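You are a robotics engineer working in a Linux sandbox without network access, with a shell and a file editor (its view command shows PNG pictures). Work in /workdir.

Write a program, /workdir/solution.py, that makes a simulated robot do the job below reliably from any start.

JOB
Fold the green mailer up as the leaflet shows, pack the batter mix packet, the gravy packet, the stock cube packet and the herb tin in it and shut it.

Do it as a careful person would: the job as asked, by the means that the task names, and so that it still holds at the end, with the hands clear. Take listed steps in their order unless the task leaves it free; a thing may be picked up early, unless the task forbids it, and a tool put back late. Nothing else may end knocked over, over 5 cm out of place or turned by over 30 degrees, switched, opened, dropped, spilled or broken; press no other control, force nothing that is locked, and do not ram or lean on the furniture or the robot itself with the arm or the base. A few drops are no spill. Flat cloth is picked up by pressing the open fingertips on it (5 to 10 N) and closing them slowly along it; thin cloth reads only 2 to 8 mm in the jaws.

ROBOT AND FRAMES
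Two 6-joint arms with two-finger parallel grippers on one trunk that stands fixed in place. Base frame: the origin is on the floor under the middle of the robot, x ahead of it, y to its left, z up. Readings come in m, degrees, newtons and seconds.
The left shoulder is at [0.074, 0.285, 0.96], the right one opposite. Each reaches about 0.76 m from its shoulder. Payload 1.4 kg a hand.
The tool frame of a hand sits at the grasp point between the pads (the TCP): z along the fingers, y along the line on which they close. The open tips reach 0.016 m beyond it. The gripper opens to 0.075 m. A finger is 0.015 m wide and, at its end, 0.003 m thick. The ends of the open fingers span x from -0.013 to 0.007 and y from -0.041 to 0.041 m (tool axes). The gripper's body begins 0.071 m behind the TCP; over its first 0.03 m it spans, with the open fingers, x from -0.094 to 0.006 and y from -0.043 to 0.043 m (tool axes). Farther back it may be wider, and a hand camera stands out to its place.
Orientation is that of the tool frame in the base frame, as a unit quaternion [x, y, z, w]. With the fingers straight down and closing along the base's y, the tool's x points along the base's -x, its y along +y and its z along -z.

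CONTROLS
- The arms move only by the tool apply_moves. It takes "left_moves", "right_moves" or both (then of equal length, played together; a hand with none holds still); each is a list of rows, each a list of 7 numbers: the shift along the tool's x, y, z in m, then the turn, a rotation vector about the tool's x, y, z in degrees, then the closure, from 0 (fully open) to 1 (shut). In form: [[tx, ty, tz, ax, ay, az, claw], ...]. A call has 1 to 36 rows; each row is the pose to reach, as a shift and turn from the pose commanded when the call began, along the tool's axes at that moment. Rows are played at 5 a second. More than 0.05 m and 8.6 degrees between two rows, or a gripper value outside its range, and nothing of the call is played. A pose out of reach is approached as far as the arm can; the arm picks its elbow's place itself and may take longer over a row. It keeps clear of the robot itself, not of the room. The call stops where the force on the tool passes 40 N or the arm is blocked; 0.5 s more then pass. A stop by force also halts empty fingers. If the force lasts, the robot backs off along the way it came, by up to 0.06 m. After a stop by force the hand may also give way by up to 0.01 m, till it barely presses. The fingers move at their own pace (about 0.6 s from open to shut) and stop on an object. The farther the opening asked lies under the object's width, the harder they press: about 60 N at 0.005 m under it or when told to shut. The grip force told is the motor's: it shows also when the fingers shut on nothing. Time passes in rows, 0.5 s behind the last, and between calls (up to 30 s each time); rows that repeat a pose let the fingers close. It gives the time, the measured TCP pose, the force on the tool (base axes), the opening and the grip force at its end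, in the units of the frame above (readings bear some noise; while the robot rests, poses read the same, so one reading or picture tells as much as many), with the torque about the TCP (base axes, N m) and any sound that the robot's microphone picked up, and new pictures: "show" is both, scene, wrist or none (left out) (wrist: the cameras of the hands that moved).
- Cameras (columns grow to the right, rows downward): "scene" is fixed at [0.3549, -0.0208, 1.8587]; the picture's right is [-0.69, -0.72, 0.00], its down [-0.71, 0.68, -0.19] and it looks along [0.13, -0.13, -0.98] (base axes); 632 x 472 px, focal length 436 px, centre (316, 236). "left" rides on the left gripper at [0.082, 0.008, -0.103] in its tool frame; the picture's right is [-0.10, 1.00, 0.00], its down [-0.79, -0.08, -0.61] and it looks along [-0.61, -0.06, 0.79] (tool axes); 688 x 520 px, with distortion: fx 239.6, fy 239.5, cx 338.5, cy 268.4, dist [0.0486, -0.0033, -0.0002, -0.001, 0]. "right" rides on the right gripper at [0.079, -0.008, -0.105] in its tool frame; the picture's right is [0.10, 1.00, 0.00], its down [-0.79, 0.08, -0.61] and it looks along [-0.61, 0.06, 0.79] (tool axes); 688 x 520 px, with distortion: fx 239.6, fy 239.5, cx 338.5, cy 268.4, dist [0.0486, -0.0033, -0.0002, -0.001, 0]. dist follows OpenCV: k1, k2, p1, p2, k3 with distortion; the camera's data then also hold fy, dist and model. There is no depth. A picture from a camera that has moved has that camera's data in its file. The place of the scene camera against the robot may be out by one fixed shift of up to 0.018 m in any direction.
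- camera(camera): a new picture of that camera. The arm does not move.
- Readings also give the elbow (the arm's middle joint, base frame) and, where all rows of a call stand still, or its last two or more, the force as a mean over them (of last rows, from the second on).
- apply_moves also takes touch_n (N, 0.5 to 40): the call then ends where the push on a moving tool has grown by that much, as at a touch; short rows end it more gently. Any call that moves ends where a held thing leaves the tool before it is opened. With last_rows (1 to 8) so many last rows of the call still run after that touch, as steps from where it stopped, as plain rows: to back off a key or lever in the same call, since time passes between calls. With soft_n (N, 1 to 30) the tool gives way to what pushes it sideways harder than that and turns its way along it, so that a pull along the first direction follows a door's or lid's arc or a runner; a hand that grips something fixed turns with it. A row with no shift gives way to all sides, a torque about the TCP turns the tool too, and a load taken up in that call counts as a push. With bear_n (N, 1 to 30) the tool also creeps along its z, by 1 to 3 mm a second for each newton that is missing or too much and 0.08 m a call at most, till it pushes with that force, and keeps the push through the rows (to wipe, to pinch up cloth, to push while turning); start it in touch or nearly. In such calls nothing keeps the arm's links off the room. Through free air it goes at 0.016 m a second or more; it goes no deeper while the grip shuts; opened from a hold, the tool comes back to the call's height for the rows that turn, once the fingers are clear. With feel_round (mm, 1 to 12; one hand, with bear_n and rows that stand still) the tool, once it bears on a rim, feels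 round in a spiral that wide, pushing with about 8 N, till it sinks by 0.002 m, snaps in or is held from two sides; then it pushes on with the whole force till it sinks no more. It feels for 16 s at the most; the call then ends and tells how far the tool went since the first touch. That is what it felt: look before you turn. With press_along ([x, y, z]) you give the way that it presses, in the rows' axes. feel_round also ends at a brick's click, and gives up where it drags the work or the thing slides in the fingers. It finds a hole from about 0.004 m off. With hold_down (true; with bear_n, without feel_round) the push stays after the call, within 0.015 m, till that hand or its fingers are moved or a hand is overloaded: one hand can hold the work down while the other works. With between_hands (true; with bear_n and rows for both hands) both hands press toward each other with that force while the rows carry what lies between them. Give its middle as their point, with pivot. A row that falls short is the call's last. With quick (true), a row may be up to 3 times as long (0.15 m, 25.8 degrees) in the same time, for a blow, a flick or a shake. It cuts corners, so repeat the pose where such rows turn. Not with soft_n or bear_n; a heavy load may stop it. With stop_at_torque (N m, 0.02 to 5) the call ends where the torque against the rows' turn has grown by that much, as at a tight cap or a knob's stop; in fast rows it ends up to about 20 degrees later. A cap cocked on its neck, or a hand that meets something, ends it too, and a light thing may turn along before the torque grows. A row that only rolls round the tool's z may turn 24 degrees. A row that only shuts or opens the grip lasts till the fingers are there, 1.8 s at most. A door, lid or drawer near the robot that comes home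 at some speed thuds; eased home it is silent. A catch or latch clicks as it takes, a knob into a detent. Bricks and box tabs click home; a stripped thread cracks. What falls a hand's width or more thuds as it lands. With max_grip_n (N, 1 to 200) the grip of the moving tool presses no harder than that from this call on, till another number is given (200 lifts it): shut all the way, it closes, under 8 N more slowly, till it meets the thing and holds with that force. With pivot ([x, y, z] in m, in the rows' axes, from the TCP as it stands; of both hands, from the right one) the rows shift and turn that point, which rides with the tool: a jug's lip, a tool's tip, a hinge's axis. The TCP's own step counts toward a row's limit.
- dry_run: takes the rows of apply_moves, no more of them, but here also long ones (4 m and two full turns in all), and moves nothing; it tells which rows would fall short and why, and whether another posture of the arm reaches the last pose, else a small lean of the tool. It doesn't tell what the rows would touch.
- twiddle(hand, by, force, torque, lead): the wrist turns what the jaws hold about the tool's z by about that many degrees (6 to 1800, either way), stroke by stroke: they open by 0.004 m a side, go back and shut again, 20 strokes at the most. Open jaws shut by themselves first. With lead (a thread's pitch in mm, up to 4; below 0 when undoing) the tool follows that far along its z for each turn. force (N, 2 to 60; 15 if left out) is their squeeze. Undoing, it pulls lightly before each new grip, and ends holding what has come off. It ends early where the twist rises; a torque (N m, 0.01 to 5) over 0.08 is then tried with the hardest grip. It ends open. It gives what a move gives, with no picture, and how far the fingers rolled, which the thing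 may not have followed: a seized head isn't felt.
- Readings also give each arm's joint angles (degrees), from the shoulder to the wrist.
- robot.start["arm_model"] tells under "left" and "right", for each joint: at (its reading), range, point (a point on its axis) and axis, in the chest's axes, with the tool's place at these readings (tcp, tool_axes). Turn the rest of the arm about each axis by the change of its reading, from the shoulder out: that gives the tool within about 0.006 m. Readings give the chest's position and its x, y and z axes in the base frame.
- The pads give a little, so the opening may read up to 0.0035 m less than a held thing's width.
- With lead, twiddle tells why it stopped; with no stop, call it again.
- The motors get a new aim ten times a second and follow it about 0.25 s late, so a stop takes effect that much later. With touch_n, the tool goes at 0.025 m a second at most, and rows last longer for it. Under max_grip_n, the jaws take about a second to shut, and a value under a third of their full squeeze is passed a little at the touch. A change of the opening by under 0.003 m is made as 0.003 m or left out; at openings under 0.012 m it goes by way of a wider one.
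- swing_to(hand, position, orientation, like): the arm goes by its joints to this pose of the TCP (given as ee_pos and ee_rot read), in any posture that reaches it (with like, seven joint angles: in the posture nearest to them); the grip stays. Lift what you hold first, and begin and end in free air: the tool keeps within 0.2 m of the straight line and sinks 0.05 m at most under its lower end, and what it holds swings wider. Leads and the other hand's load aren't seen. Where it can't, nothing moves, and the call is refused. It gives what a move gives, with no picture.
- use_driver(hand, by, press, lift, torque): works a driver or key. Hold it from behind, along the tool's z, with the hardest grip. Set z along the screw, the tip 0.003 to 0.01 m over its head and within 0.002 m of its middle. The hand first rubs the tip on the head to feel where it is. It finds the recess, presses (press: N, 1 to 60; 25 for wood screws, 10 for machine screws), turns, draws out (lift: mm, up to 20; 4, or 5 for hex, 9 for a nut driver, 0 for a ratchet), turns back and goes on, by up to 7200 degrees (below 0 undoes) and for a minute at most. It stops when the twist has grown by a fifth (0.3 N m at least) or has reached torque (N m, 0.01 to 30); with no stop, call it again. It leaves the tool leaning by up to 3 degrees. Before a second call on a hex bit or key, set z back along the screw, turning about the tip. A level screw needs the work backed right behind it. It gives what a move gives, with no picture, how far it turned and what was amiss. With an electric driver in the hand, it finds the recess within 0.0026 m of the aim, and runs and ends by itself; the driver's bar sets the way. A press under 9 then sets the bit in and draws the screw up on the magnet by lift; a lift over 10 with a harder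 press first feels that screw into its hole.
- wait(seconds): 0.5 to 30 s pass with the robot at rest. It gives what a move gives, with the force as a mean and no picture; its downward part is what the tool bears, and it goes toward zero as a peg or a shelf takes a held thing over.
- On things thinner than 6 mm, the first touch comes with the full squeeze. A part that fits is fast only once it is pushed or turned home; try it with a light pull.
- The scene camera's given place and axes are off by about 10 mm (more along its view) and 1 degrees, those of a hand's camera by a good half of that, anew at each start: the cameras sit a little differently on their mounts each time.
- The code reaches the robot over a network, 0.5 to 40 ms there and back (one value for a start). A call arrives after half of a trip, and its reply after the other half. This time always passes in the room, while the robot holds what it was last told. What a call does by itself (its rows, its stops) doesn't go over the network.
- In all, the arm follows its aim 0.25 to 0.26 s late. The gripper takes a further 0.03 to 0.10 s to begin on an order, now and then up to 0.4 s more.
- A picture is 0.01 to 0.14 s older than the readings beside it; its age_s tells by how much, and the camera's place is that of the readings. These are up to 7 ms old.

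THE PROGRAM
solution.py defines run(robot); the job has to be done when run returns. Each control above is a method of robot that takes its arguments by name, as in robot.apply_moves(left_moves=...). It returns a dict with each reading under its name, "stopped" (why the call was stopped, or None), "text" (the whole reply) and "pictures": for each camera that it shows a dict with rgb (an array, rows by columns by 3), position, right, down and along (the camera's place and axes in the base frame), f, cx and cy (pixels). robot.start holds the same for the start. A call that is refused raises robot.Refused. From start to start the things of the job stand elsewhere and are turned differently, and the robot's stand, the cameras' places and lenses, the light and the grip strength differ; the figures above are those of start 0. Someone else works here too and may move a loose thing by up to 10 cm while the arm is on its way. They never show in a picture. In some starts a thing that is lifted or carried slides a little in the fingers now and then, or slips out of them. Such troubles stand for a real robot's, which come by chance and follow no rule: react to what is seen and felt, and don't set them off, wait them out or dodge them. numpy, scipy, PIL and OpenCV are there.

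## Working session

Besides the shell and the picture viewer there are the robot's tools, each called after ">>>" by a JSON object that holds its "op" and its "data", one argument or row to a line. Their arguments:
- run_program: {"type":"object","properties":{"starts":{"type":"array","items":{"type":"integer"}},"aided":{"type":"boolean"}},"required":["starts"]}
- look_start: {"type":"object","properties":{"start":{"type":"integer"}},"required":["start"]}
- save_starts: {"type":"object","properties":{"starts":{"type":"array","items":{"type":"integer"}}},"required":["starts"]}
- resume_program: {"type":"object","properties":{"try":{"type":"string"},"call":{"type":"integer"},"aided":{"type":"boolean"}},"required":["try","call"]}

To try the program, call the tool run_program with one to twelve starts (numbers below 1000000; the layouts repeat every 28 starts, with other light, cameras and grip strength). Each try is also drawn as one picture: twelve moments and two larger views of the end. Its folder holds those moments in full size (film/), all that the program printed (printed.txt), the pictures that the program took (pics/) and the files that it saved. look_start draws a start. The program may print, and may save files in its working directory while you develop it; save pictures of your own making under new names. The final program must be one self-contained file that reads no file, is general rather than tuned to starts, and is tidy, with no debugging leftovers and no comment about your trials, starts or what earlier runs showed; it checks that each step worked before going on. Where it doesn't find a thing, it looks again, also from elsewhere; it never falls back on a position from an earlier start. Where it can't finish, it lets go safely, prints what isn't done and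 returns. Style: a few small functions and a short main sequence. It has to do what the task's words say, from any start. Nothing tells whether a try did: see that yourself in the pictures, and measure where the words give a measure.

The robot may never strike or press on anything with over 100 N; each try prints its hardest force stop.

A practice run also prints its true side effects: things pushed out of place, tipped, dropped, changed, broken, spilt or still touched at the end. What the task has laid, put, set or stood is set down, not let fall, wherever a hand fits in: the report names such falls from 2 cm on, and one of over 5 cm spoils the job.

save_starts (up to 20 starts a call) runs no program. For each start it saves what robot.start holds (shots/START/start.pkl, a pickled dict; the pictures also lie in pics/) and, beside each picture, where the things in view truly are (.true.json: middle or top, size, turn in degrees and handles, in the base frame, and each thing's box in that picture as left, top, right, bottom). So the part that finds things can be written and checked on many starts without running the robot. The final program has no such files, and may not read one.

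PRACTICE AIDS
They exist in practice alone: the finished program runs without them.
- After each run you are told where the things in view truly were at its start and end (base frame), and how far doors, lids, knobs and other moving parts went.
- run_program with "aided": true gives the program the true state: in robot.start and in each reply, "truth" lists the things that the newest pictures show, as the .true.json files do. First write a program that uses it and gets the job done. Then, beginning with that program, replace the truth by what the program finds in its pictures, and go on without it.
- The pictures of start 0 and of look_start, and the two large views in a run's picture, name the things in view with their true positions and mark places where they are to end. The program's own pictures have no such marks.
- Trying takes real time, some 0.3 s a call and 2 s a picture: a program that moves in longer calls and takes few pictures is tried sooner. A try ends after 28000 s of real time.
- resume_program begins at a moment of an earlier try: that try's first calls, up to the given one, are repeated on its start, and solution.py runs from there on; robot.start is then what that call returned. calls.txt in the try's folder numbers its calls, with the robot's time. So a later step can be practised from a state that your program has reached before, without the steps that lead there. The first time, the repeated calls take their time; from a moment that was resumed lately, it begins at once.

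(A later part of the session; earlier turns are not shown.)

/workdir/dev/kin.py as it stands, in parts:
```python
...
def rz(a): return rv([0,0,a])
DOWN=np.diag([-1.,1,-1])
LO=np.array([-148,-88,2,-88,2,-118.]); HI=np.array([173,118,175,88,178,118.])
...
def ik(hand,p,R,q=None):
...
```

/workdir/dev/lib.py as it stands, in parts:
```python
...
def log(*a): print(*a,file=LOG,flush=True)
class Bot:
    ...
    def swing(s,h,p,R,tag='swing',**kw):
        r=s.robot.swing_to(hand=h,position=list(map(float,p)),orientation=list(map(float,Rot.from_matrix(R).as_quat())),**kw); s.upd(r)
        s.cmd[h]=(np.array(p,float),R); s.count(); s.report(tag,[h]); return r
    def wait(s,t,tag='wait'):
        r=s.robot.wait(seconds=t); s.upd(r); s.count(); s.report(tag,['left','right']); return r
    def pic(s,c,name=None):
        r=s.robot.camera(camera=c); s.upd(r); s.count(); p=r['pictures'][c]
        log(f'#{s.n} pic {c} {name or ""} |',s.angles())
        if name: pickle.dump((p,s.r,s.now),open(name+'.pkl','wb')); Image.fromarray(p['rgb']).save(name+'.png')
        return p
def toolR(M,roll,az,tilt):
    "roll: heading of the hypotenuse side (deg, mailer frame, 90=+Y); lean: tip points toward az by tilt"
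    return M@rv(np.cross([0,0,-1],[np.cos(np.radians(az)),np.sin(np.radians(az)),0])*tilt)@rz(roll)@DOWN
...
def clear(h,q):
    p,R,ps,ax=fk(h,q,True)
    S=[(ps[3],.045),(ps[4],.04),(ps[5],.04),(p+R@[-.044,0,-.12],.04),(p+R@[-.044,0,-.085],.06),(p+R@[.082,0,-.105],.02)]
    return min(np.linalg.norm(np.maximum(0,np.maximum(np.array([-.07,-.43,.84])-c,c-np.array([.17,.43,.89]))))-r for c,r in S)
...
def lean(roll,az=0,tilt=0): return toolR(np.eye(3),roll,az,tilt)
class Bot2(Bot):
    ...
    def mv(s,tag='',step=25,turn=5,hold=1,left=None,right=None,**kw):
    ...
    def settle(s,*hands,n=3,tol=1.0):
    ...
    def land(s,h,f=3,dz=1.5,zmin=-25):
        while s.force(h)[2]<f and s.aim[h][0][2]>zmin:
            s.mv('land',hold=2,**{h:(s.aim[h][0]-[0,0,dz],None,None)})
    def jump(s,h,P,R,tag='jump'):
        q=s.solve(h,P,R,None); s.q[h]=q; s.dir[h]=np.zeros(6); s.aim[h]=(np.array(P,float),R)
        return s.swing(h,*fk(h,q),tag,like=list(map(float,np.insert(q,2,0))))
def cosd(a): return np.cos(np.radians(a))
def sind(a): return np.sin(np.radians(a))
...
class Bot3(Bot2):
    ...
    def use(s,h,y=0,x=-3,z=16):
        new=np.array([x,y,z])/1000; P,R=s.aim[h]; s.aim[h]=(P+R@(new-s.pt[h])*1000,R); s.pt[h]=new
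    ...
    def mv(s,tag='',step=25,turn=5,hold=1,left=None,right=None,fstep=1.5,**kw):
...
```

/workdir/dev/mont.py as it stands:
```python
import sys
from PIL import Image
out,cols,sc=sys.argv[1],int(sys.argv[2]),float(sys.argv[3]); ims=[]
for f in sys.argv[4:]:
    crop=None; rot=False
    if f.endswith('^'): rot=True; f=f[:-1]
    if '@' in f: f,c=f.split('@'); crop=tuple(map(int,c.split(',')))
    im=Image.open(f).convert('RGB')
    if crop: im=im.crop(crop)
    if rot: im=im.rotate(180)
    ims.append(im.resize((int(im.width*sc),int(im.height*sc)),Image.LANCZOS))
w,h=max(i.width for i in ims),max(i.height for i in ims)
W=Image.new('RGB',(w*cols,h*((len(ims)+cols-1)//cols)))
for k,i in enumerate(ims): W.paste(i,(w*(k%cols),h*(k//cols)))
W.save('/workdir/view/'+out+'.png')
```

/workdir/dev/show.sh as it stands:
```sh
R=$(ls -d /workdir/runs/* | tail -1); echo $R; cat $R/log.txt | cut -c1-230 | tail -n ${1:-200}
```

```bash
cd /workdir; dev/show.sh; R=$(ls -d runs/* | tail -1); python3 dev/mont.py m 3 0.8 $R/{a30,a60,a80,l,e}.png^ $R/s.png
```

```text
/workdir/runs/016_start21
#35 arc6 | r(240 1.2 9.9) e(1 0 -4) r(0 1 0) F(6 0 1) g75 | M(0 0 1 y0 t0) RO=2 RT=2.2 RI=2  
#36 arc10 | r(239 1.7 18.2) e(1 1 -5) r(0 0 0) F(5 1 -1) g75 | M(0 0 1 y0 t0) RO=3.7 RT=3.3 RI=3  
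#37 arc15 | r(238 1.9 26.8) e(2 1 -7) r(0 0 0) F(5 1 -2) g75 | M(0 0 1 y0 t0) RO=5.4 RT=5.5 RI=5.1  
#38 arc20 | r(234 1.7 39.1) e(2 1 -6) r(0 0 0) F(5 0 -1) g75 | M(0 0 1 y0 t0) RO=7.7 RT=8.6 RI=8.1  
#39 arc30 | r(208 3.8 59.8) e(-14 3 -6) r(1 3 1) F(0 0 -2) g75 | M(0 0 1 y0 t0) RO=0.6 RT=-0.5 RI=-0.2  
#40 pic right a30 | RO=0.6 RT=-0.5 RI=-0.2
#41 arc40 | r(196 1.4 77.0) e(-13 0 -8) r(0 3 0) F(0 0 -1) g75 | M(0 0 1 y0 t0) RO=0.6 RT=-0.5 RI=-0.2  
#42 arc50 | r(185 -0.2 93.0) e(-8 -1 -8) r(0 2 0) F(2 -1 1) g75 | M(0 0 1 y0 t0) RO=0.6 RT=-0.5 RI=-0.2  
#43 arc60 | r(172 -0.3 107.6) e(-2 -1 -7) r(0 1 0) F(2 -2 0) g75 | M(0 0 1 y0 t0) RO=0.6 RT=-0.5 RI=-0.2  
#44 pic right a60 | RO=0.6 RT=-0.5 RI=-0.2
#45 arc70 | r(157 -0.7 121.5) e(4 -2 -3) r(0 0 0) F(2 -2 -1) g75 | M(0 0 1 y0 t0) RO=0.6 RT=-0.5 RI=-0.2  
#46 arc80 | r(134 0.6 127.2) e(3 0 -3) r(0 0 0) F(2 -2 0) g75 | M(0 0 1 y0 t0) RO=0.6 RT=-0.5  
#47 pic right a80 | RO=0.6 RT=-0.5
#48 pic left l | RO=0.6 RT=-0.5
#49 pic scene s | RO=0.6 RT=-0.5
#50 back | r(199 -0.0 133.6) e(-1 0 -1) r(0 0 0) F(-2 2 0) g75 | M(0 0 1 y0 t0) RO=0.6 RT=-0.5 RI=-0.2  
#51 back | r(258 -1.2 134.5) e(-2 -1 0) r(0 0 0) F(-2 1 1) g75 | M(0 0 1 y0 t0) RO=0.6 RT=-0.5 RI=-0.2  
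#52 wait | l(-4 0.8 6.5) e(-4 1 2) r(0 1 1) F(0 -1 17) g0 | r(258 -0.9 134.5) e(-2 -1 -1) r(0 0 0) F(-2 2 1) g75 | M(0 0 1 y0 t0) RO=0.6 RT=-0.5 RI=-0.2  
#53 wait | l(-4 0.8 6.5) e(-4 1 2) r(0 1 1) F(-1 -1 17) g0 | r(258 -0.9 134.5) e(-2 -1 -1) r(0 0 0) F(-1 2 0) g75 | M(0 0 1 y0 t0) RO=0.6 RT=-0.5 RI=-0.2  
#54 wait | l(-4 0.8 6.5) e(-4 1 1) r(0 1 1) F(-1 0 17) g0 | r(258 -0.8 134.7) e(-2 -1 0) r(0 0 0) F(-1 3 0) g75 | M(0 0 1 y0 t0) RO=0.6 RT=-0.5 RI=-0.2  
#55 pic right e | RO=0.6 RT=-0.5 RI=-0.2
```

View /workdir/view/m.png

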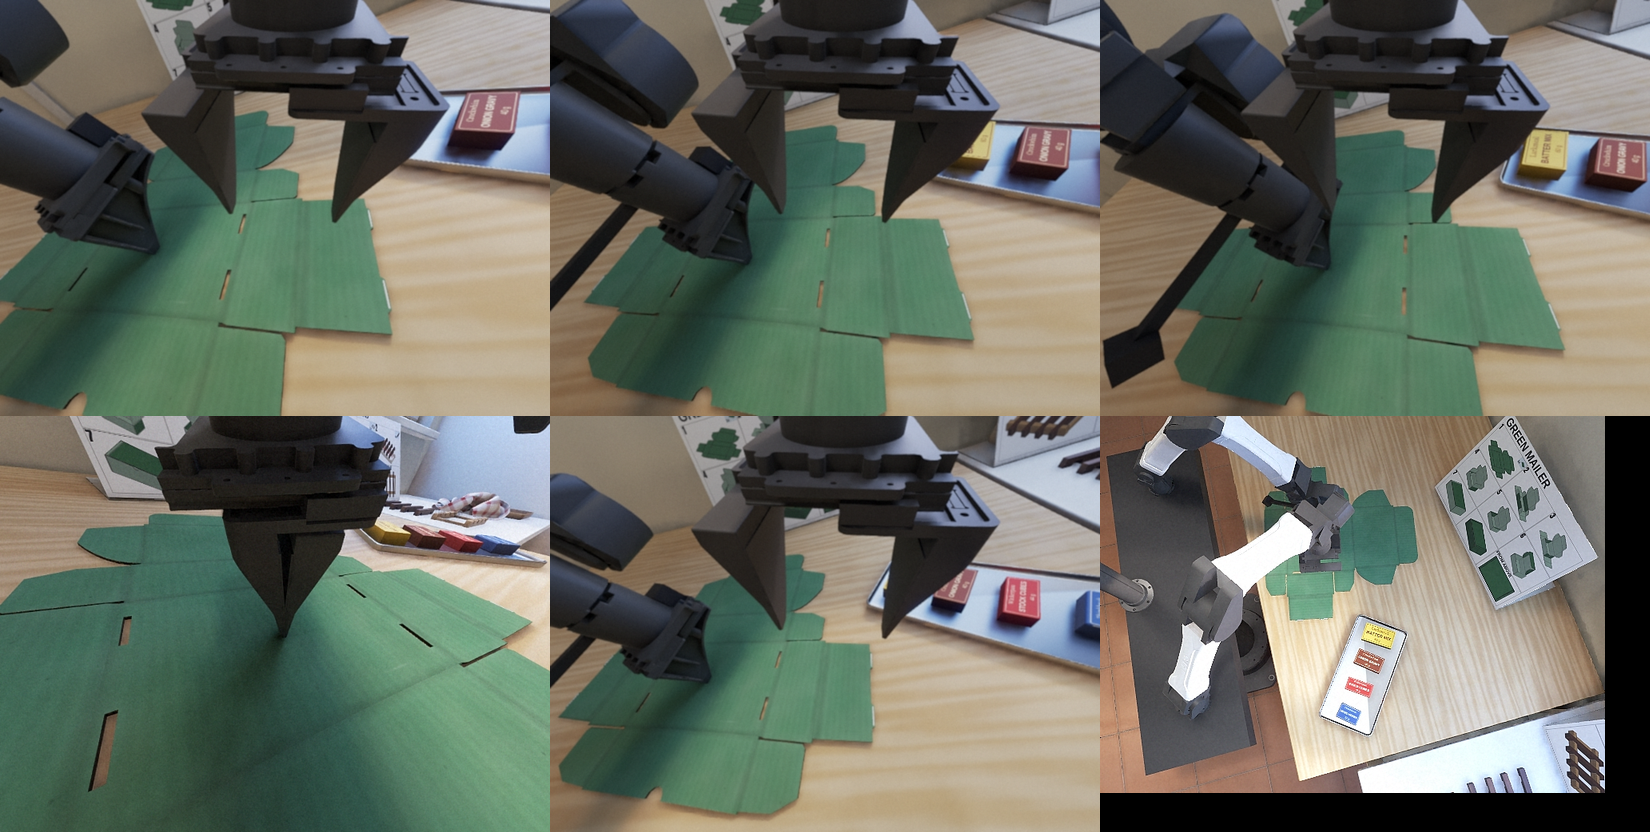

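```bash
cd /workdir; cat > solution.py <<'E'
import sys; sys.path.insert(0,'/workdir/dev')
from lib import *
def run(robot):
    b=Bot3(robot); b.M=rz(-101.3)
    Rr=lean(140,150,32); Rl=lean(0,90,10)
    sg=-np.sign((Rl@[0,1,0])[1]); b.use('left',37.5*sg)
    b.jump('left',(-30,-150,120),Rl)
    b.jump('right',(-10,50,120),Rr)
    b.mv(left=((-30,-142,20),Rl,0),right=((-25,50,20),Rr,1),hold=2)
    b.mv(step=5,right=((-25,50,3),Rr,1))
    b.mv('hold',right=(None,None,None,(0,0,-14)))
    b.mv(step=3,left=((-30,-138,7),Rl,0)); b.settle('left',n=2)
    b.land('left',f=2.5,dz=1)
    for f in (4,6,8):
        b.mv('pre',left=(None,None,None,(0,f,0)),right=(None,None,None,(0,-f/3,-14)))
    b.pic('left','a')
    P=b.aim['left'][0]
    for a in (2,4,7,10,15,20,25,30,35,40,45,50):
        f=8
        b.mv(f'arc{a}',step=2,left=((-30,-66.5+(P[1]+66.5)*cosd(a),P[2]-(P[1]+66.5)*sind(a)),None,None,(0,f*cosd(a)+1*sind(a),-f*sind(a)+1*cosd(a))))
        if a in(20,40): b.pic('left',f'a{a}')
    b.mv('rel',step=10,left=((-30,-160,60),None,None,(0,0,0)))
    b.wait(1); b.wait(5); b.wait(20)
    b.pic('left','e')
E
python3 dev/mock.py 21; grep '!' /tmp/mock/log.txt
```

```text
mock done 63 calls 66 s
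```

>>> {"op": "run_program", "data": {
  "starts": [21],
  "aided": true
}}

```text
start 21: the program crashed; ended at 6 s after 7 calls; force stops 0; side effects: none; picture: runs/017_start21/film.png
truly, at the start (base frame, m): green mailer middle [0.414, 0.092, 0.741], turned -101.0 degrees; batter mix packet middle [0.533, -0.244, 0.755], turned -33.0 degrees; green mailer inside top [0.418, 0.091, 0.743], turned -101.0 degrees; gravy packet middle [0.489, -0.304, 0.754], turned -38.0 degrees; stock cube packet middle [0.445, -0.363, 0.753], turned -34.0 degrees; herb tin middle [0.401, -0.423, 0.754], turned -39.0 degrees; green mailer right front ear middle [0.291, -0.021, 0.741], turned to -0.0 degrees (shut 90.0, open 0.0); green mailer front wall middle [0.317, 0.112, 0.741], turned to 0.0 degrees (shut 90.0, open 0.0); green mailer right outer wall middle [0.386, -0.046, 0.741], turned to 0.0 degrees (shut 90.0, open 0.0); green mailer right wall top middle [0.378, -0.081, 0.741], turned to 0.0 degrees (shut 90.0, open 0.0); green mailer right inner wall middle [0.371, -0.116, 0.741], turned to 0.0 degrees (shut 90.0, open 0.0); green mailer right back ear middle [0.483, -0.06, 0.741], turned to 0.0 degrees (shut 90.0, open 0.0); small steel tray middle [0.469, -0.331, 0.746], turned -36.0 degrees; green mailer left front ear middle [0.345, 0.243, 0.741], turned to -0.0 degrees (shut 90.0, open 0.0); green mailer back wall middle [0.511, 0.072, 0.741], turned to -0.0 degrees (shut 90.0, open 0.0); green mailer left outer wall middle [0.442, 0.23, 0.741], turned to 0.0 degrees (shut 90.0, open 0.0)
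truly, at the end (base frame, m): green mailer middle [0.414, 0.092, 0.741], turned -101.0 degrees; batter mix packet middle [0.533, -0.244, 0.755], turned -33.0 degrees; green mailer inside top [0.418, 0.091, 0.743], turned -101.0 degrees; gravy packet middle [0.489, -0.304, 0.754], turned -38.0 degrees; stock cube packet middle [0.445, -0.363, 0.753], turned -34.0 degrees; herb tin middle [0.401, -0.423, 0.754], turned -39.0 degrees; green mailer front wall middle [0.317, 0.112, 0.741], turned to 0.0 degrees (shut 90.0, open 0.0); green mailer back wall middle [0.511, 0.072, 0.741], turned to -0.0 degrees (shut 90.0, open 0.0); green mailer left front ear middle [0.345, 0.243, 0.741], turned to -0.0 degrees (shut 90.0, open 0.0); green mailer left back ear middle [0.536, 0.205, 0.741], turned to 0.0 degrees (shut 90.0, open 0.0); green mailer left outer wall middle [0.442, 0.23, 0.741], turned to 0.0 degrees (shut 90.0, open 0.0); green mailer right back ear middle [0.483, -0.06, 0.741], turned to 0.0 degrees (shut 90.0, open 0.0); green mailer right outer wall middle [0.386, -0.046, 0.741], turned to 0.0 degrees (shut 90.0, open 0.0); green mailer lid middle [0.606, 0.053, 0.741], turned to 0.0 degrees (shut 90.0, open 0.0); green mailer right front ear middle [0.291, -0.021, 0.741], turned to -0.0 degrees (shut 90.0, open 0.0); green mailer left wall top middle [0.449, 0.265, 0.741], turned to 0.0 degrees (shut 90.0, open 0.0)
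truly, parts that move: green mailer right front ear turns from 90 (shut) to 0 (open) degrees: -0 at the start, -0 to -0 on the way, -0 at the end; green mailer front wall turns from 90 (shut) to 0 (open) degrees: 0 at the start, 0 to 0 on the way, 0 at the end; green mailer right outer wall turns from 90 (shut) to 0 (open) degrees: 0 at the start, 0 to 0 on the way, 0 at the end; green mailer right wall top turns from 90 (shut) to 0 (open) degrees: 0 at the start, 0 to 0 on the way, 0 at the end; green mailer right inner wall turns from 90 (shut) to 0 (open) degrees: 0 at the start, 0 to 0 on the way, 0 at the end; green mailer right back ear turns from 90 (shut) to 0 (open) degrees: 0 at the start, 0 to 0 on the way, 0 at the end; green mailer left front ear turns from 90 (shut) to 0 (open) degrees: -0 at the start, -0 to -0 on the way, -0 at the end; green mailer back wall turns from 90 (shut) to 0 (open) degrees: -0 at the start, -0 to -0 on the way, -0 at the end
Traceback (most recent call last):
  File "solution.py", line 12, in run
    b.mv(step=3,left=((-30,-138,7),Rl,0)); b.settle('left',n=2)
                                           ~~~~~~~~^^^^^^^^^^^^
  File "/workdir/dev/lib.py", line 152, in settle
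    s.play(rows,'settle')
    ~~~~~~^^^^^^^^^^^^^^^
  File "/workdir/dev/lib.py", line 46, in play
    r=s.robot.apply_moves(**args,**kw); s.upd(r)
Refused: row 1 steps farther than a row can; nothing moved
```

```bash
cd /workdir; dev/show.sh; R=$(ls -d runs/* | tail -1); python3 dev/mont.py m 4 1.1 $R/{a,a20,a40,e}.png@180,130,560,420^
```

```text
/workdir/runs/017_start21
#1 jump | l(-27 -161.1 117.3) e(3 -11 -3) r(-2 0 4) F(2 1 1) g75 | M(0 0 1 y0 t0)   
#2 jump | r(-1 28.5 110.5) e(9 -21 -9) r(-3 -3 0) F(1 -2 -1) g75 | M(0 0 1 y0 t0)   
#3  | l(-32 -154.9 77.8) e(-2 -13 58) r(-2 0 0) F(0 0 0) g75 | r(-12 45.7 97.4) e(13 -4 77) r(-1 0 0) F(0 1 0) g45 | M(0 0 1 y0 t0)   
#4  | r(-14 46.8 93.3) e(11 -3 90) r(0 0 0) F(0 0 1) g0 | M(0 0 1 y0 t0)   
#5 hold | r(-13 46.2 90.1) e(12 -4 87) r(0 0 -1) F(0 0 1) g0 | M(0 0 1 y0 t0)   
#6  | l(-29 -149.7 77.5) e(1 -12 70) r(0 0 0) F(1 0 1) g75 | M(0 0 1 y0 t0)   Traceback (most recent call last):
  File "/workdir/dev/mont.py", line 8, in <module>
    im=Image.open(f).convert('RGB')
       ~~~~~~~~~~^^^
    fp = builtins.open(filename, "rb")
FileNotFoundError: [Errno 2] No such file or directory: 'runs/017_start21/a.png'
```

View /workdir/view/m.png

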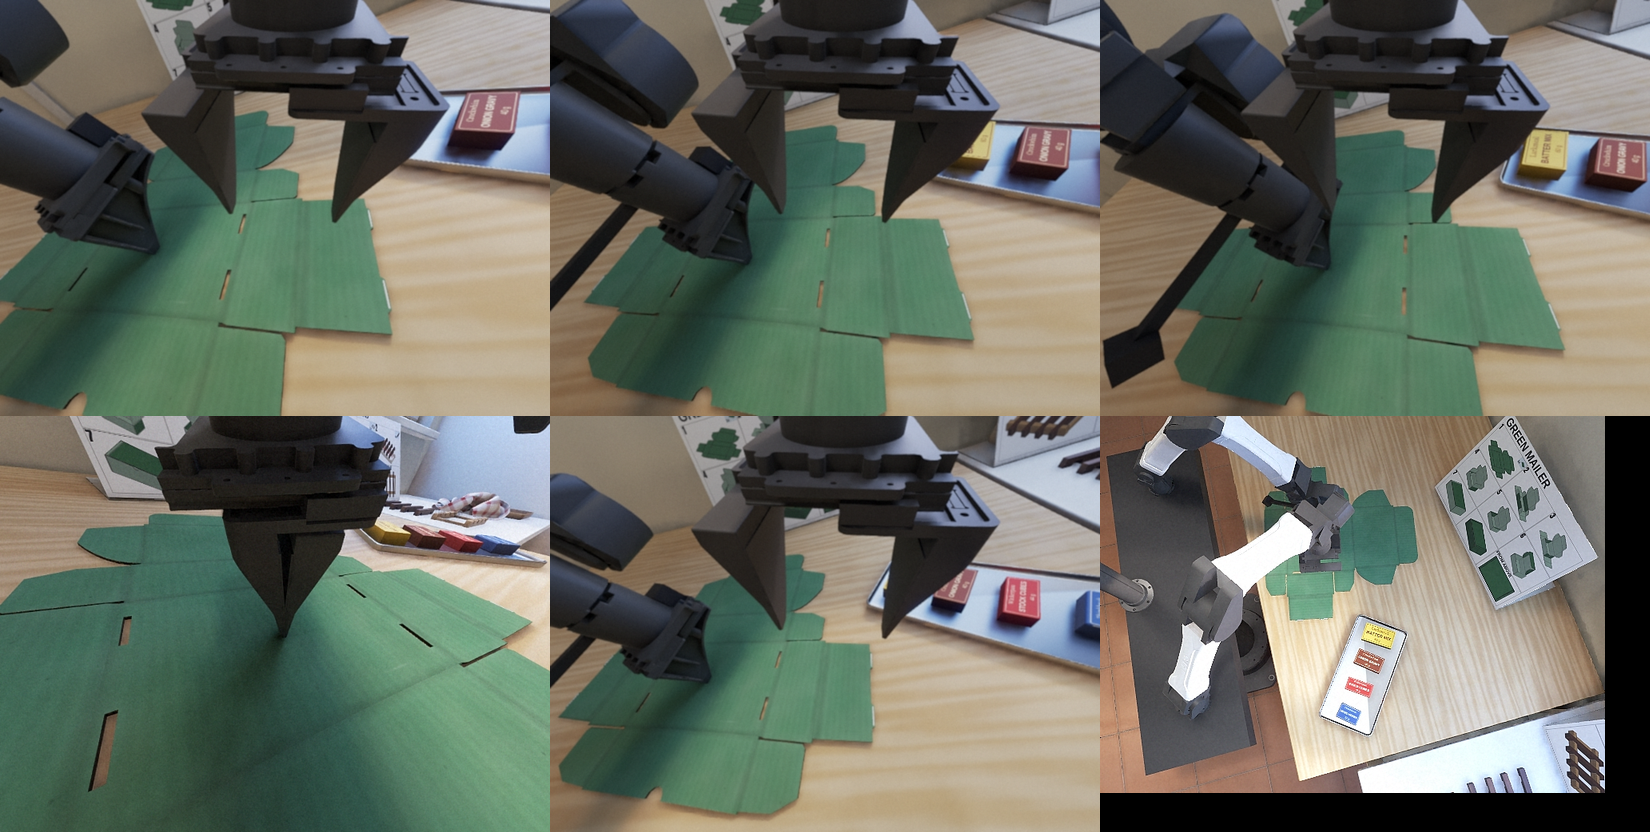

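```bash
cd /workdir; python3 - <<'E'
import pickle
for k in (2,3,4,6):
    r=pickle.load(open(f'runs/017_start21/st/r{k}.pkl','rb')); print(k,r['text'][:900]); print([k for k in r])
E
ls runs/017_start21/film
```

```text
2 clock: 2.6
left_ee_pos: [0.3054, 0.1453, 0.8775]
left_ee_rot: [0.767, 0.64, 0.037, 0.025]
left_contact_force: [1.1, -2.4, -0.8]
left_ft_torque: [0.01, -0.01, 0.04]
left_finger_gap: 0.0751
left_gripper_force: 0.0
left_joint angles: [41.9, 9.8, 0.0, 118.4, 48.3, 93.8, -58.6]
left_elbow: [0.1081, 0.257, 1.22]
right_ee_pos: [0.4336, 0.088, 0.8692]
right_ee_rot: [-0.314, 0.912, 0.142, 0.222]
right_contact_force: [-2.4, -0.8, -1.2]
right_ft_torque: [-0.08, -0.02, -0.04]
right_finger_gap: 0.0751
right_gripper_force: 0.1
right_joint angles: [44.3, 45.2, 0.0, 69.6, 34.9, 86.3, 7.3]
right_elbow: [0.2079, -0.1549, 1.146]
chest position: [-0.0001, 0.0, 0.9602]
chest axes: [[1.0, 0.0001, 0.0001], [-0.0001, 1.0, 0.0], [-0.0001, 0.0, 1.0]]
['stopped', 'text', 'clock', 'left_ee_pos', 'left_ee_rot', 'left_contact_force', 'left_ft_torque', 'left_finger_gap', 'left_gripper_force', 'left_joint angles', 'left_elbow', 'right_ee_pos', 'right_ee_rot', 'right_contact_force', 'right_ft_torque', 'right_finger_gap', 'right_gripper_force', 'right_joint angles', 'right_elbow', 'chest position', 'chest axes', 'truth']
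3 clock: 3.6
left_ee_pos: [0.304, 0.1505, 0.8363]
left_ee_rot: [0.769, 0.638, 0.037, 0.02]
left_contact_force: [-0.2, -0.2, 0.3]
left_ft_torque: [0.04, 0.06, 0.03]
left_finger_gap: 0.0751
left_gripper_force: 0.1
left_joint angles: [41.3, 13.9, 0.0, 124.0, 39.1, 93.8, -59.3]
left_elbow: [0.1229, 0.2449, 1.2161]
right_ee_pos: [0.452, 0.0953, 0.8563]
right_ee_rot: [-0.307, 0.906, 0.152, 0.249]
right_contact_force: [1.0, 0.2, 0.5]
right_ft_torque: [-0.02, 0.02, 0.0]
right_finger_gap: 0.0451
right_gripper_force: 0.0
right_joint angles: [43.6, 47.4, 0.0, 69.8, 29.0, 86.3, 7.3]
right_elbow: [0.2151, -0.1521, 1.1388]
right hand out of reach, approached as far as the arm can: row 2 (row 2: the arm would meet the other arm; short by 0.019 m and 0.0 degrees)
left joints allow a turn about the tool's z of: [50.0, 0.0]
right joints allow a turn about the tool's z of: [110.0, 0.0]
chest position: [-0.0,
['stopped', 'text', 'clock', 'left_ee_pos', 'left_ee_rot', 'left_contact_force', 'left_ft_torque', 'left_finger_gap', 'left_gripper_force', 'left_joint angles', 'left_elbow', 'right_ee_pos', 'right_ee_rot', 'right_contact_force', 'right_ft_torque', 'right_finger_gap', 'right_gripper_force', 'right_joint angles', 'right_elbow', 'right hand out of reach, approached as far as the arm can', "left joints allow a turn about the tool's z of", "right joints allow a turn about the tool's z of", 'chest position', 'chest axes', 'truth']
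4 clock: 4.7
left_ee_pos: [0.3083, 0.147, 0.8363]
left_ee_rot: [0.769, 0.638, 0.039, 0.032]
left_contact_force: [-0.9, -0.5, 0.4]
left_ft_torque: [-0.03, 0.04, -0.01]
left_finger_gap: 0.0751
left_gripper_force: 0.2
left_joint angles: [41.3, 13.9, 0.0, 124.0, 37.8, 93.9, -59.4]
left_elbow: [0.1229, 0.2449, 1.2161]
right_ee_pos: [0.4532, 0.0966, 0.8522]
right_ee_rot: [-0.306, 0.905, 0.153, 0.254]
right_contact_force: [-0.1, 0.1, 0.8]
right_ft_torque: [-0.03, 0.05, 0.0]
right_finger_gap: 0.0
right_gripper_force: 39.9
right_joint angles: [43.6, 47.6, 0.0, 70.7, 27.3, 86.6, 7.3]
right_elbow: [0.2161, -0.152, 1.138]
right hand out of reach, approached as far as the arm can: row 3 (row 3: the arm would meet the other arm; short by 0.006 m and 0.0 degrees)
right joints allow a turn about the tool's z of: [110.0, 0.0]
chest position: [-0.0, -0.0001, 0.9602]
chest axes: [[1.0, 0.0, 0.0], [0.0, 1.0, 
['stopped', 'text', 'clock', 'left_ee_pos', 'left_ee_rot', 'left_contact_force', 'left_ft_torque', 'left_finger_gap', 'left_gripper_force', 'left_joint angles', 'left_elbow', 'right_ee_pos', 'right_ee_rot', 'right_contact_force', 'right_ft_torque', 'right_finger_gap', 'right_gripper_force', 'right_joint angles', 'right_elbow', 'right hand out of reach, approached as far as the arm can', "right joints allow a turn about the tool's z of", 'chest position', 'chest axes', 'truth']
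6 clock: 6.2
left_ee_pos: [0.3083, 0.147, 0.8363]
left_ee_rot: [0.769, 0.638, 0.039, 0.032]
left_contact_force: [-0.2, -0.8, 0.6]
left_ft_torque: [-0.01, 0.01, 0.0]
left_finger_gap: 0.0751
left_gripper_force: 0.1
left_joint angles: [41.3, 13.9, 0.0, 124.0, 37.8, 93.9, -59.4]
left_elbow: [0.1229, 0.2449, 1.2161]
left hand out of reach, approached as far as the arm can: row 1 (row 1: the arm would meet the other arm; short by 0.003 m and 0.0 degrees)
right_ee_pos: [0.4524, 0.0958, 0.849]
right_ee_rot: [-0.306, 0.905, 0.152, 0.253]
right_contact_force: [0.4, -0.6, 1.6]
right_ft_torque: [0.01, 0.04, -0.02]
right_finger_gap: 0.0
right_gripper_force: 39.6
right_joint angles: [43.6, 47.7, 0.0, 71.1, 27.0, 86.5, 7.3]
right_elbow: [0.2161, -0.1511, 1.138]
left joints allow a turn about the tool's z of: [50.0, 0.0]
chest position: [-0.0, -0.0001, 0.9602]
chest axes: [[1.0, 0.0, 0.0], [0.0, 1.0, 0.0]
['stopped', 'text', 'clock', 'left_ee_pos', 'left_ee_rot', 'left_contact_force', 'left_ft_torque', 'left_finger_gap', 'left_gripper_force', 'left_joint angles', 'left_elbow', 'left hand out of reach, approached as far as the arm can', 'right_ee_pos', 'right_ee_rot', 'right_contact_force', 'right_ft_torque', 'right_finger_gap', 'right_gripper_force', 'right_joint angles', 'right_elbow', "left joints allow a turn about the tool's z of", 'chest position', 'chest axes', 'truth']
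00_0s.png
01_0s.png
02_0s.png
03_5s.png
04_5s.png
05_5s.png
06_5s.png
07_5s.png
08_5s.png
09_6s.png
10_6s.png
11_6s.png
```

View /workdir/runs/017_start21/film.png

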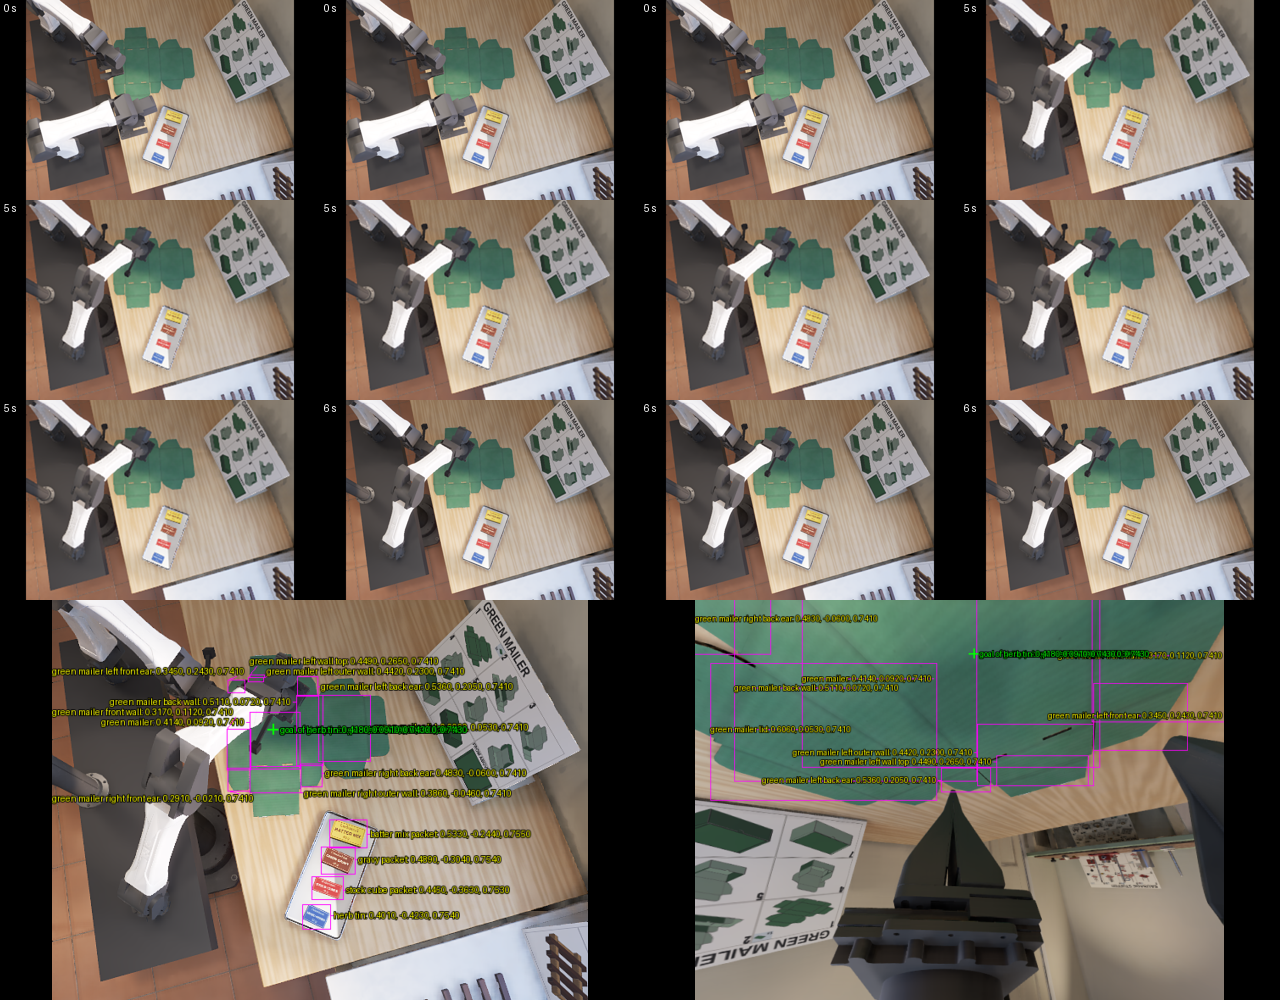

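```bash
cd /workdir; cat > solution.py <<'E'
import sys,time; sys.path.insert(0,'/workdir/dev')
from lib import *
def run(robot):
    b=Bot3(robot); b.M=rz(-101.3)
    def rows(h,L):
        p0,R0=b.cmd[h]
        return [[*map(float,R0.T@(np.array(p)-p0)),*map(float,Rot.from_matrix(R0.T@R).as_rotvec(degrees=True)),1.] for p,R in L]
    Rl=rz(-30)@DOWN; Rr=rz(30)@DOWN
    for n in (1,2):
        L=[((.3,.2,.8),Rl)]*(1+12*n); Rg=[((.3,-.2+.03/n*k,.8),Rr) for k in range(1+12*n)]
        t=time.time(); r=robot.dry_run(left_moves=rows('left',L),right_moves=rows('right',Rg)); log(time.time()-t,r)
    r=robot.dry_run(right_moves=rows('right',[((.3,-.3,.8),DOWN),((.1,-.1,.8),DOWN),((.3,-.3,.8),DOWN),((.9,-.3,.8),DOWN)])); log(r)
E
```

```text
(no output)
```

>>> {"op": "resume_program", "data": {
  "try": "017_start21",
  "call": 0,
  "aided": true
}}

```text
refused: call: 1 to 6 in that try
```

```bash
cd /workdir; R=$(ls -d runs/* | tail -1); cut -c1-1800 $R/log.txt
```

```text
#1 jump | l(-27 -161.1 117.3) e(3 -11 -3) r(-2 0 4) F(2 1 1) g75 | M(0 0 1 y0 t0)   
#2 jump | r(-1 28.5 110.5) e(9 -21 -9) r(-3 -3 0) F(1 -2 -1) g75 | M(0 0 1 y0 t0)   
#3  | l(-32 -154.9 77.8) e(-2 -13 58) r(-2 0 0) F(0 0 0) g75 | r(-12 45.7 97.4) e(13 -4 77) r(-1 0 0) F(0 1 0) g45 | M(0 0 1 y0 t0)   
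#4  | r(-14 46.8 93.3) e(11 -3 90) r(0 0 0) F(0 0 1) g0 | M(0 0 1 y0 t0)   
#5 hold | r(-13 46.2 90.1) e(12 -4 87) r(0 0 -1) F(0 0 1) g0 | M(0 0 1 y0 t0)   
#6  | l(-29 -149.7 77.5) e(1 -12 70) r(0 0 0) F(1 0 1) g75 | M(0 0 1 y0 t0)   
```

>>> {"op": "resume_program", "data": {
  "try": "017_start21",
  "call": 1,
  "aided": true
}}

```text
start 21: the program ran to its end; ended at 1 s after 3 calls; force stops 0; side effects: none; picture: runs/018_start21/film.png
truly, at the start (base frame, m): green mailer middle [0.414, 0.092, 0.741], turned -101.0 degrees; batter mix packet middle [0.533, -0.244, 0.755], turned -33.0 degrees; green mailer inside top [0.418, 0.091, 0.743], turned -101.0 degrees; gravy packet middle [0.489, -0.304, 0.754], turned -38.0 degrees; stock cube packet middle [0.445, -0.363, 0.753], turned -34.0 degrees; herb tin middle [0.401, -0.423, 0.754], turned -39.0 degrees; green mailer right front ear middle [0.291, -0.021, 0.741], turned to -0.0 degrees (shut 90.0, open 0.0); green mailer front wall middle [0.317, 0.112, 0.741], turned to 0.0 degrees (shut 90.0, open 0.0); green mailer right outer wall middle [0.386, -0.046, 0.741], turned to 0.0 degrees (shut 90.0, open 0.0); green mailer right wall top middle [0.378, -0.081, 0.741], turned to 0.0 degrees (shut 90.0, open 0.0); green mailer right inner wall middle [0.371, -0.116, 0.741], turned to 0.0 degrees (shut 90.0, open 0.0); green mailer right back ear middle [0.483, -0.06, 0.741], turned to 0.0 degrees (shut 90.0, open 0.0); small steel tray middle [0.469, -0.331, 0.746], turned -36.0 degrees; green mailer left front ear middle [0.345, 0.243, 0.741], turned to -0.0 degrees (shut 90.0, open 0.0); green mailer back wall middle [0.511, 0.072, 0.741], turned to -0.0 degrees (shut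 90.0, open 0.0); green mailer left outer wall middle [0.442, 0.23, 0.741], turned to 0.0 degrees (shut 90.0, open 0.0)
truly, at the end (base frame, m): green mailer middle [0.414, 0.092, 0.741], turned -101.0 degrees; batter mix packet middle [0.533, -0.244, 0.755], turned -33.0 degrees; green mailer inside top [0.418, 0.091, 0.743], turned -101.0 degrees; gravy packet middle [0.489, -0.304, 0.754], turned -38.0 degrees; stock cube packet middle [0.445, -0.363, 0.753], turned -34.0 degrees; herb tin middle [0.401, -0.423, 0.754], turned -39.0 degrees; green mailer front wall middle [0.317, 0.112, 0.741], turned to 0.0 degrees (shut 90.0, open 0.0); green mailer left front ear middle [0.345, 0.243, 0.741], turned to -0.0 degrees (shut 90.0, open 0.0); green mailer right front ear middle [0.291, -0.021, 0.741], turned to -0.0 degrees (shut 90.0, open 0.0); green mailer left outer wall middle [0.442, 0.23, 0.741], turned to 0.0 degrees (shut 90.0, open 0.0); green mailer left wall top middle [0.449, 0.265, 0.741], turned to 0.0 degrees (shut 90.0, open 0.0); green mailer right outer wall middle [0.386, -0.046, 0.741], turned to 0.0 degrees (shut 90.0, open 0.0); green mailer back wall middle [0.511, 0.072, 0.741], turned to -0.0 degrees (shut 90.0, open 0.0); green mailer left inner wall middle [0.456, 0.3, 0.741], turned to 0.0 degrees (shut 90.0, open 0.0); green mailer right wall top middle [0.378, -0.081, 0.741], turned to 0.0 degrees (shut 90.0, open 0.0); green mailer left back ear middle [0.536, 0.205, 0.741], turned to 0.0 degrees (shut 90.0, open 0.0)
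truly, parts that move: green mailer right front ear turns from 90 (shut) to 0 (open) degrees: -0 at the start, -0 to -0 on the way, -0 at the end; green mailer front wall turns from 90 (shut) to 0 (open) degrees: 0 at the start, 0 to 0 on the way, 0 at the end; green mailer right outer wall turns from 90 (shut) to 0 (open) degrees: 0 at the start, 0 to 0 on the way, 0 at the end; green mailer right wall top turns from 90 (shut) to 0 (open) degrees: 0 at the start, 0 to 0 on the way, 0 at the end; green mailer right inner wall turns from 90 (shut) to 0 (open) degrees: 0 at the start, 0 to 0 on the way, 0 at the end; green mailer right back ear turns from 90 (shut) to 0 (open) degrees: 0 at the start, 0 to 0 on the way, 0 at the end; green mailer left front ear turns from 90 (shut) to 0 (open) degrees: -0 at the start, -0 to -0 on the way, -0 at the end; green mailer back wall turns from 90 (shut) to 0 (open) degrees: -0 at the start, -0 to -0 on the way, -0 at the end
```

```bash
cd /workdir; R=$(ls -d runs/* | tail -1); cut -c1-1800 $R/log.txt
```

```text
0.13293147087097168 {'stopped': None, 'text': 'right hand would fall short: row 9, 10, 11, 12, 13 (row 9: the arm would meet the other arm; short by 0.023 m and 0.0 degrees; no clear posture reaches the last pose from here)', 'right hand would fall short': 'row 9, 10, 11, 12, 13 (row 9: the arm would meet the other arm; short by 0.023 m and 0.0 degrees; no clear posture reaches the last pose from here)', 'truth': [{'name': 'green mailer', 'centre': [0.414, 0.092, 0.741], 'size': [0.216, 0.133, 0.003], 'yaw': -101.0, 'tilt': 0, 'foot_top_z': [0.74, 0.743]}, {'name': 'batter mix packet', 'centre': [0.533, -0.244, 0.755], 'size': [0.085, 0.048, 0.022], 'yaw': -33.0, 'tilt': 0, 'foot_top_z': [0.744, 0.766]}, {'name': 'green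 mailer inside', 'top': [0.418, 0.091, 0.743], 'size': [0.172, 0.106], 'yaw': -101.0}, {'name': 'gravy packet', 'centre': [0.489, -0.304, 0.754], 'size': [0.075, 0.042, 0.021], 'yaw': -38.0, 'tilt': 0, 'foot_top_z': [0.744, 0.765]}, {'name': 'stock cube packet', 'centre': [0.445, -0.363, 0.753], 'size': [0.07, 0.034, 0.019], 'yaw': -34.0, 'tilt': 0, 'foot_top_z': [0.744, 0.763]}, {'name': 'herb tin', 'centre': [0.401, -0.423, 0.754], 'size': [0.058, 0.04, 0.02], 'yaw': -39.0, 'tilt': 0, 'foot_top_z': [0.744, 0.764]}, {'name': 'green mailer front wall', 'centre': [0.317, 0.112, 0.741], 'moves': 'turns', 'axis': [0.2, 0.98, 0.0], 'pivot': [0.348, 0.105, 0.741], 'now': 0.0, 'shut_open': [90.0, 0.0]}, {'name': 'green mailer left front ear', 'centre': [0.345, 0.243, 0.741], 'handles': [[0.354, 0.267, 0.741]], 'moves': 'turns', 'axis': [0.98, -0.2, 0.0], 'pivot': [0.337, 0.214, 0.741], 'now': -0.0, 'shut_open': [90.0, 0.0]}, {'name': 'green mailer right front ear', 'centre': [0.291, -0.021, 0.741], 'handles': [[0.29, -0.046, 0.741]], 'moves': 'turns', 'axis': [
0.17127656936645508 {'stopped': None, 'text': 'right hand would fall short: row 16, 17, 18, 19, 20, 21, 22, 23, 24, 25 (row 16: the arm would meet the other arm; short by 0.008 m and 0.0 degrees; no clear posture reaches the last pose from here)', 'right hand would fall short': 'row 16, 17, 18, 19, 20, 21, 22, 23, 24, 25 (row 16: the arm would meet the other arm; short by 0.008 m and 0.0 degrees; no clear posture reaches the last pose from here)', 'truth': [{'name': 'green mailer', 'centre': [0.414, 0.092, 0.741], 'size': [0.216, 0.133, 0.003], 'yaw': -101.0, 'tilt': 0, 'foot_top_z': [0.74, 0.743]}, {'name': 'batter mix packet', 'centre': [0.533, -0.244, 0.755], 'size': [0.085, 0.048, 0.022], 'yaw': -33.0, 'tilt': 0, 'foot_top_z':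 [0.744, 0.766]}, {'name': 'green mailer inside', 'top': [0.418, 0.091, 0.743], 'size': [0.172, 0.106], 'yaw': -101.0}, {'name': 'gravy packet', 'centre': [0.489, -0.304, 0.754], 'size': [0.075, 0.042, 0.021], 'yaw': -38.0, 'tilt': 0, 'foot_top_z': [0.744, 0.765]}, {'name': 'stock cube packet', 'centre': [0.445, -0.363, 0.753], 'size': [0.07, 0.034, 0.019], 'yaw': -34.0, 'tilt': 0, 'foot_top_z': [0.744, 0.763]}, {'name': 'herb tin', 'centre': [0.401, -0.423, 0.754], 'size': [0.058, 0.04, 0.02], 'yaw': -39.0, 'tilt': 0, 'foot_top_z': [0.744, 0.764]}, {'name': 'green mailer front wall', 'centre': [0.317, 0.112, 0.741], 'moves': 'turns', 'axis': [0.2, 0.98, 0.0], 'pivot': [0.348, 0.105, 0.741], 'now': 0.0, 'shut_open': [90.0, 0.0]}, {'name': 'green mailer left front ear', 'centre': [0.345, 0.243, 0.741], 'handles': [[0.354, 0.267, 0.741]], 'moves': 'turns', 'axis': [0.98, -0.2, 0.0], 'pivot': [0.337, 0.214, 0.741], 'now': -0.0, 'shut_open': [90.0, 0.0]}, {'name': 'green mailer right front ear', 'centre': [0.291, -0.021, 0.741], 'handles': [[0.29, 
{'stopped': None, 'text': "right hand would fall short: row 2, 3, 4 (row 2: the arm would meet the robot's body; short by 0.1 m and 0.0 degrees; no clear posture reaches the last pose from here)", 'right hand would fall short': "row 2, 3, 4 (row 2: the arm would meet the robot's body; short by 0.1 m and 0.0 degrees; no clear posture reaches the last pose from here)", 'truth': [{'name': 'green mailer', 'centre': [0.414, 0.092, 0.741], 'size': [0.216, 0.133, 0.003], 'yaw': -101.0, 'tilt': 0, 'foot_top_z': [0.74, 0.743]}, {'name': 'batter mix packet', 'centre': [0.533, -0.244, 0.755], 'size': [0.085, 0.048, 0.022], 'yaw': -33.0, 'tilt': 0, 'foot_top_z': [0.744, 0.766]}, {'name': 'green mailer inside', 'top': [0.418, 0.091, 0.743], 'size':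 [0.172, 0.106], 'yaw': -101.0}, {'name': 'gravy packet', 'centre': [0.489, -0.304, 0.754], 'size': [0.075, 0.042, 0.021], 'yaw': -38.0, 'tilt': 0, 'foot_top_z': [0.744, 0.765]}, {'name': 'stock cube packet', 'centre': [0.445, -0.363, 0.753], 'size': [0.07, 0.034, 0.019], 'yaw': -34.0, 'tilt': 0, 'foot_top_z': [0.744, 0.763]}, {'name': 'herb tin', 'centre': [0.401, -0.423, 0.754], 'size': [0.058, 0.04, 0.02], 'yaw': -39.0, 'tilt': 0, 'foot_top_z': [0.744, 0.764]}, {'name': 'green mailer front wall', 'centre': [0.317, 0.112, 0.741], 'moves': 'turns', 'axis': [0.2, 0.98, 0.0], 'pivot': [0.348, 0.105, 0.741], 'now': 0.0, 'shut_open': [90.0, 0.0]}, {'name': 'green mailer left front ear', 'centre': [0.345, 0.243, 0.741], 'handles': [[0.354, 0.267, 0.741]], 'moves': 'turns', 'axis': [0.98, -0.2, 0.0], 'pivot': [0.337, 0.214, 0.741], 'now': -0.0, 'shut_open': [90.0, 0.0]}, {'name': 'green mailer right front ear', 'centre': [0.291, -0.021, 0.741], 'handles': [[0.29, -0.046, 0.741]], 'moves': 'turns', 'axis': [-0.98, 0.2, 0.0], 'pivot': [0.295, 0.0
```

```bash
cd /workdir; cat > solution.py <<'E'
import sys,time,re; sys.path.insert(0,'/workdir/dev')
from lib import *
def run(robot):
    b=Bot3(robot); rng=np.random.default_rng(1)
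    b.swing('left',(.33,.3,.9),DOWN); b.swing('right',(.33,-.3,.9),DOWN); b.wait(1)
    def rows(h,L):
        p0,R0=b.cmd[h]
        return [[*map(float,R0.T@(np.array(p)-p0)),*map(float,Rot.from_matrix(R0.T@R).as_rotvec(degrees=True)),float(c)] for p,R,c in L]
    def rnd(h,p):
        s=1 if h=='left' else -1; az=np.degrees(np.arctan2(p[1]-.3*s,p[0]-.06))
        return toolR(np.eye(3),az+rng.uniform(-100,100),az+rng.normal(0,70),rng.uniform(0,60))
    def ok(h,p,R):
        q,e=ik(h,p,R); return e<1e-3 and np.all(q>LO+3) and np.all(q<HI-3) and clear(h,q)>0
    D=[];t0=time.time()
    while len(D)<1800 and time.time()-t0<420:
        h,g=('left','right') if rng.random()<.5 else ('right','left'); s=1 if h=='left' else -1
        p=np.array([rng.uniform(.25,.55),s*rng.uniform(-.08,.22),rng.uniform(.76,.9)]); R=rnd(h,p)
        if not ok(h,p,R): continue
        e=p+rng.normal(0,1,3)*[.04,.02,.03]; a=rng.normal(0,35); d=np.array([sind(a),-s*cosd(a),rng.normal(0,.15)]); d/=np.linalg.norm(d)
        Rg=rnd(g,e+.12*d); st=e+.33*d
        if not(ok(g,st,Rg) and ok(g,e+.08*d,Rg)): continue
        c1,c2=rng.choice([0,1],2,p=[.3,.7])
        try: r=robot.dry_run(**{h+'_moves':rows(h,[(*b.cmd[h],c1),(p,R,c1),(p,R,c1)]),g+'_moves':rows(g,[(st,Rg,c2),(st,Rg,c2),(e,Rg,c2)])})
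        except robot.Refused: continue
        D.append((h,p,R,c1,g,e,d,Rg,c2,r['text']))
    B=[];t0=time.time()
    while len(B)<500 and time.time()-t0<120:
        h='left' if rng.random()<.5 else 'right'; s=1 if h=='left' else -1
        e=np.array([.12,s*rng.uniform(-.1,.45),rng.uniform(.745,.87)]); st=e+[.28,0,0]; R=rnd(h,e+[.15,0,0])
        if not ok(h,st,R): continue
        r=robot.dry_run(**{h+'_moves':rows(h,[(st,R,1),(e,R,1)])}); B.append((h,e,R,r['text']))
    pickle.dump((D,B),open('dry.pkl','wb')); log(len(D),len(B))
E
```

```text
(no output)
```

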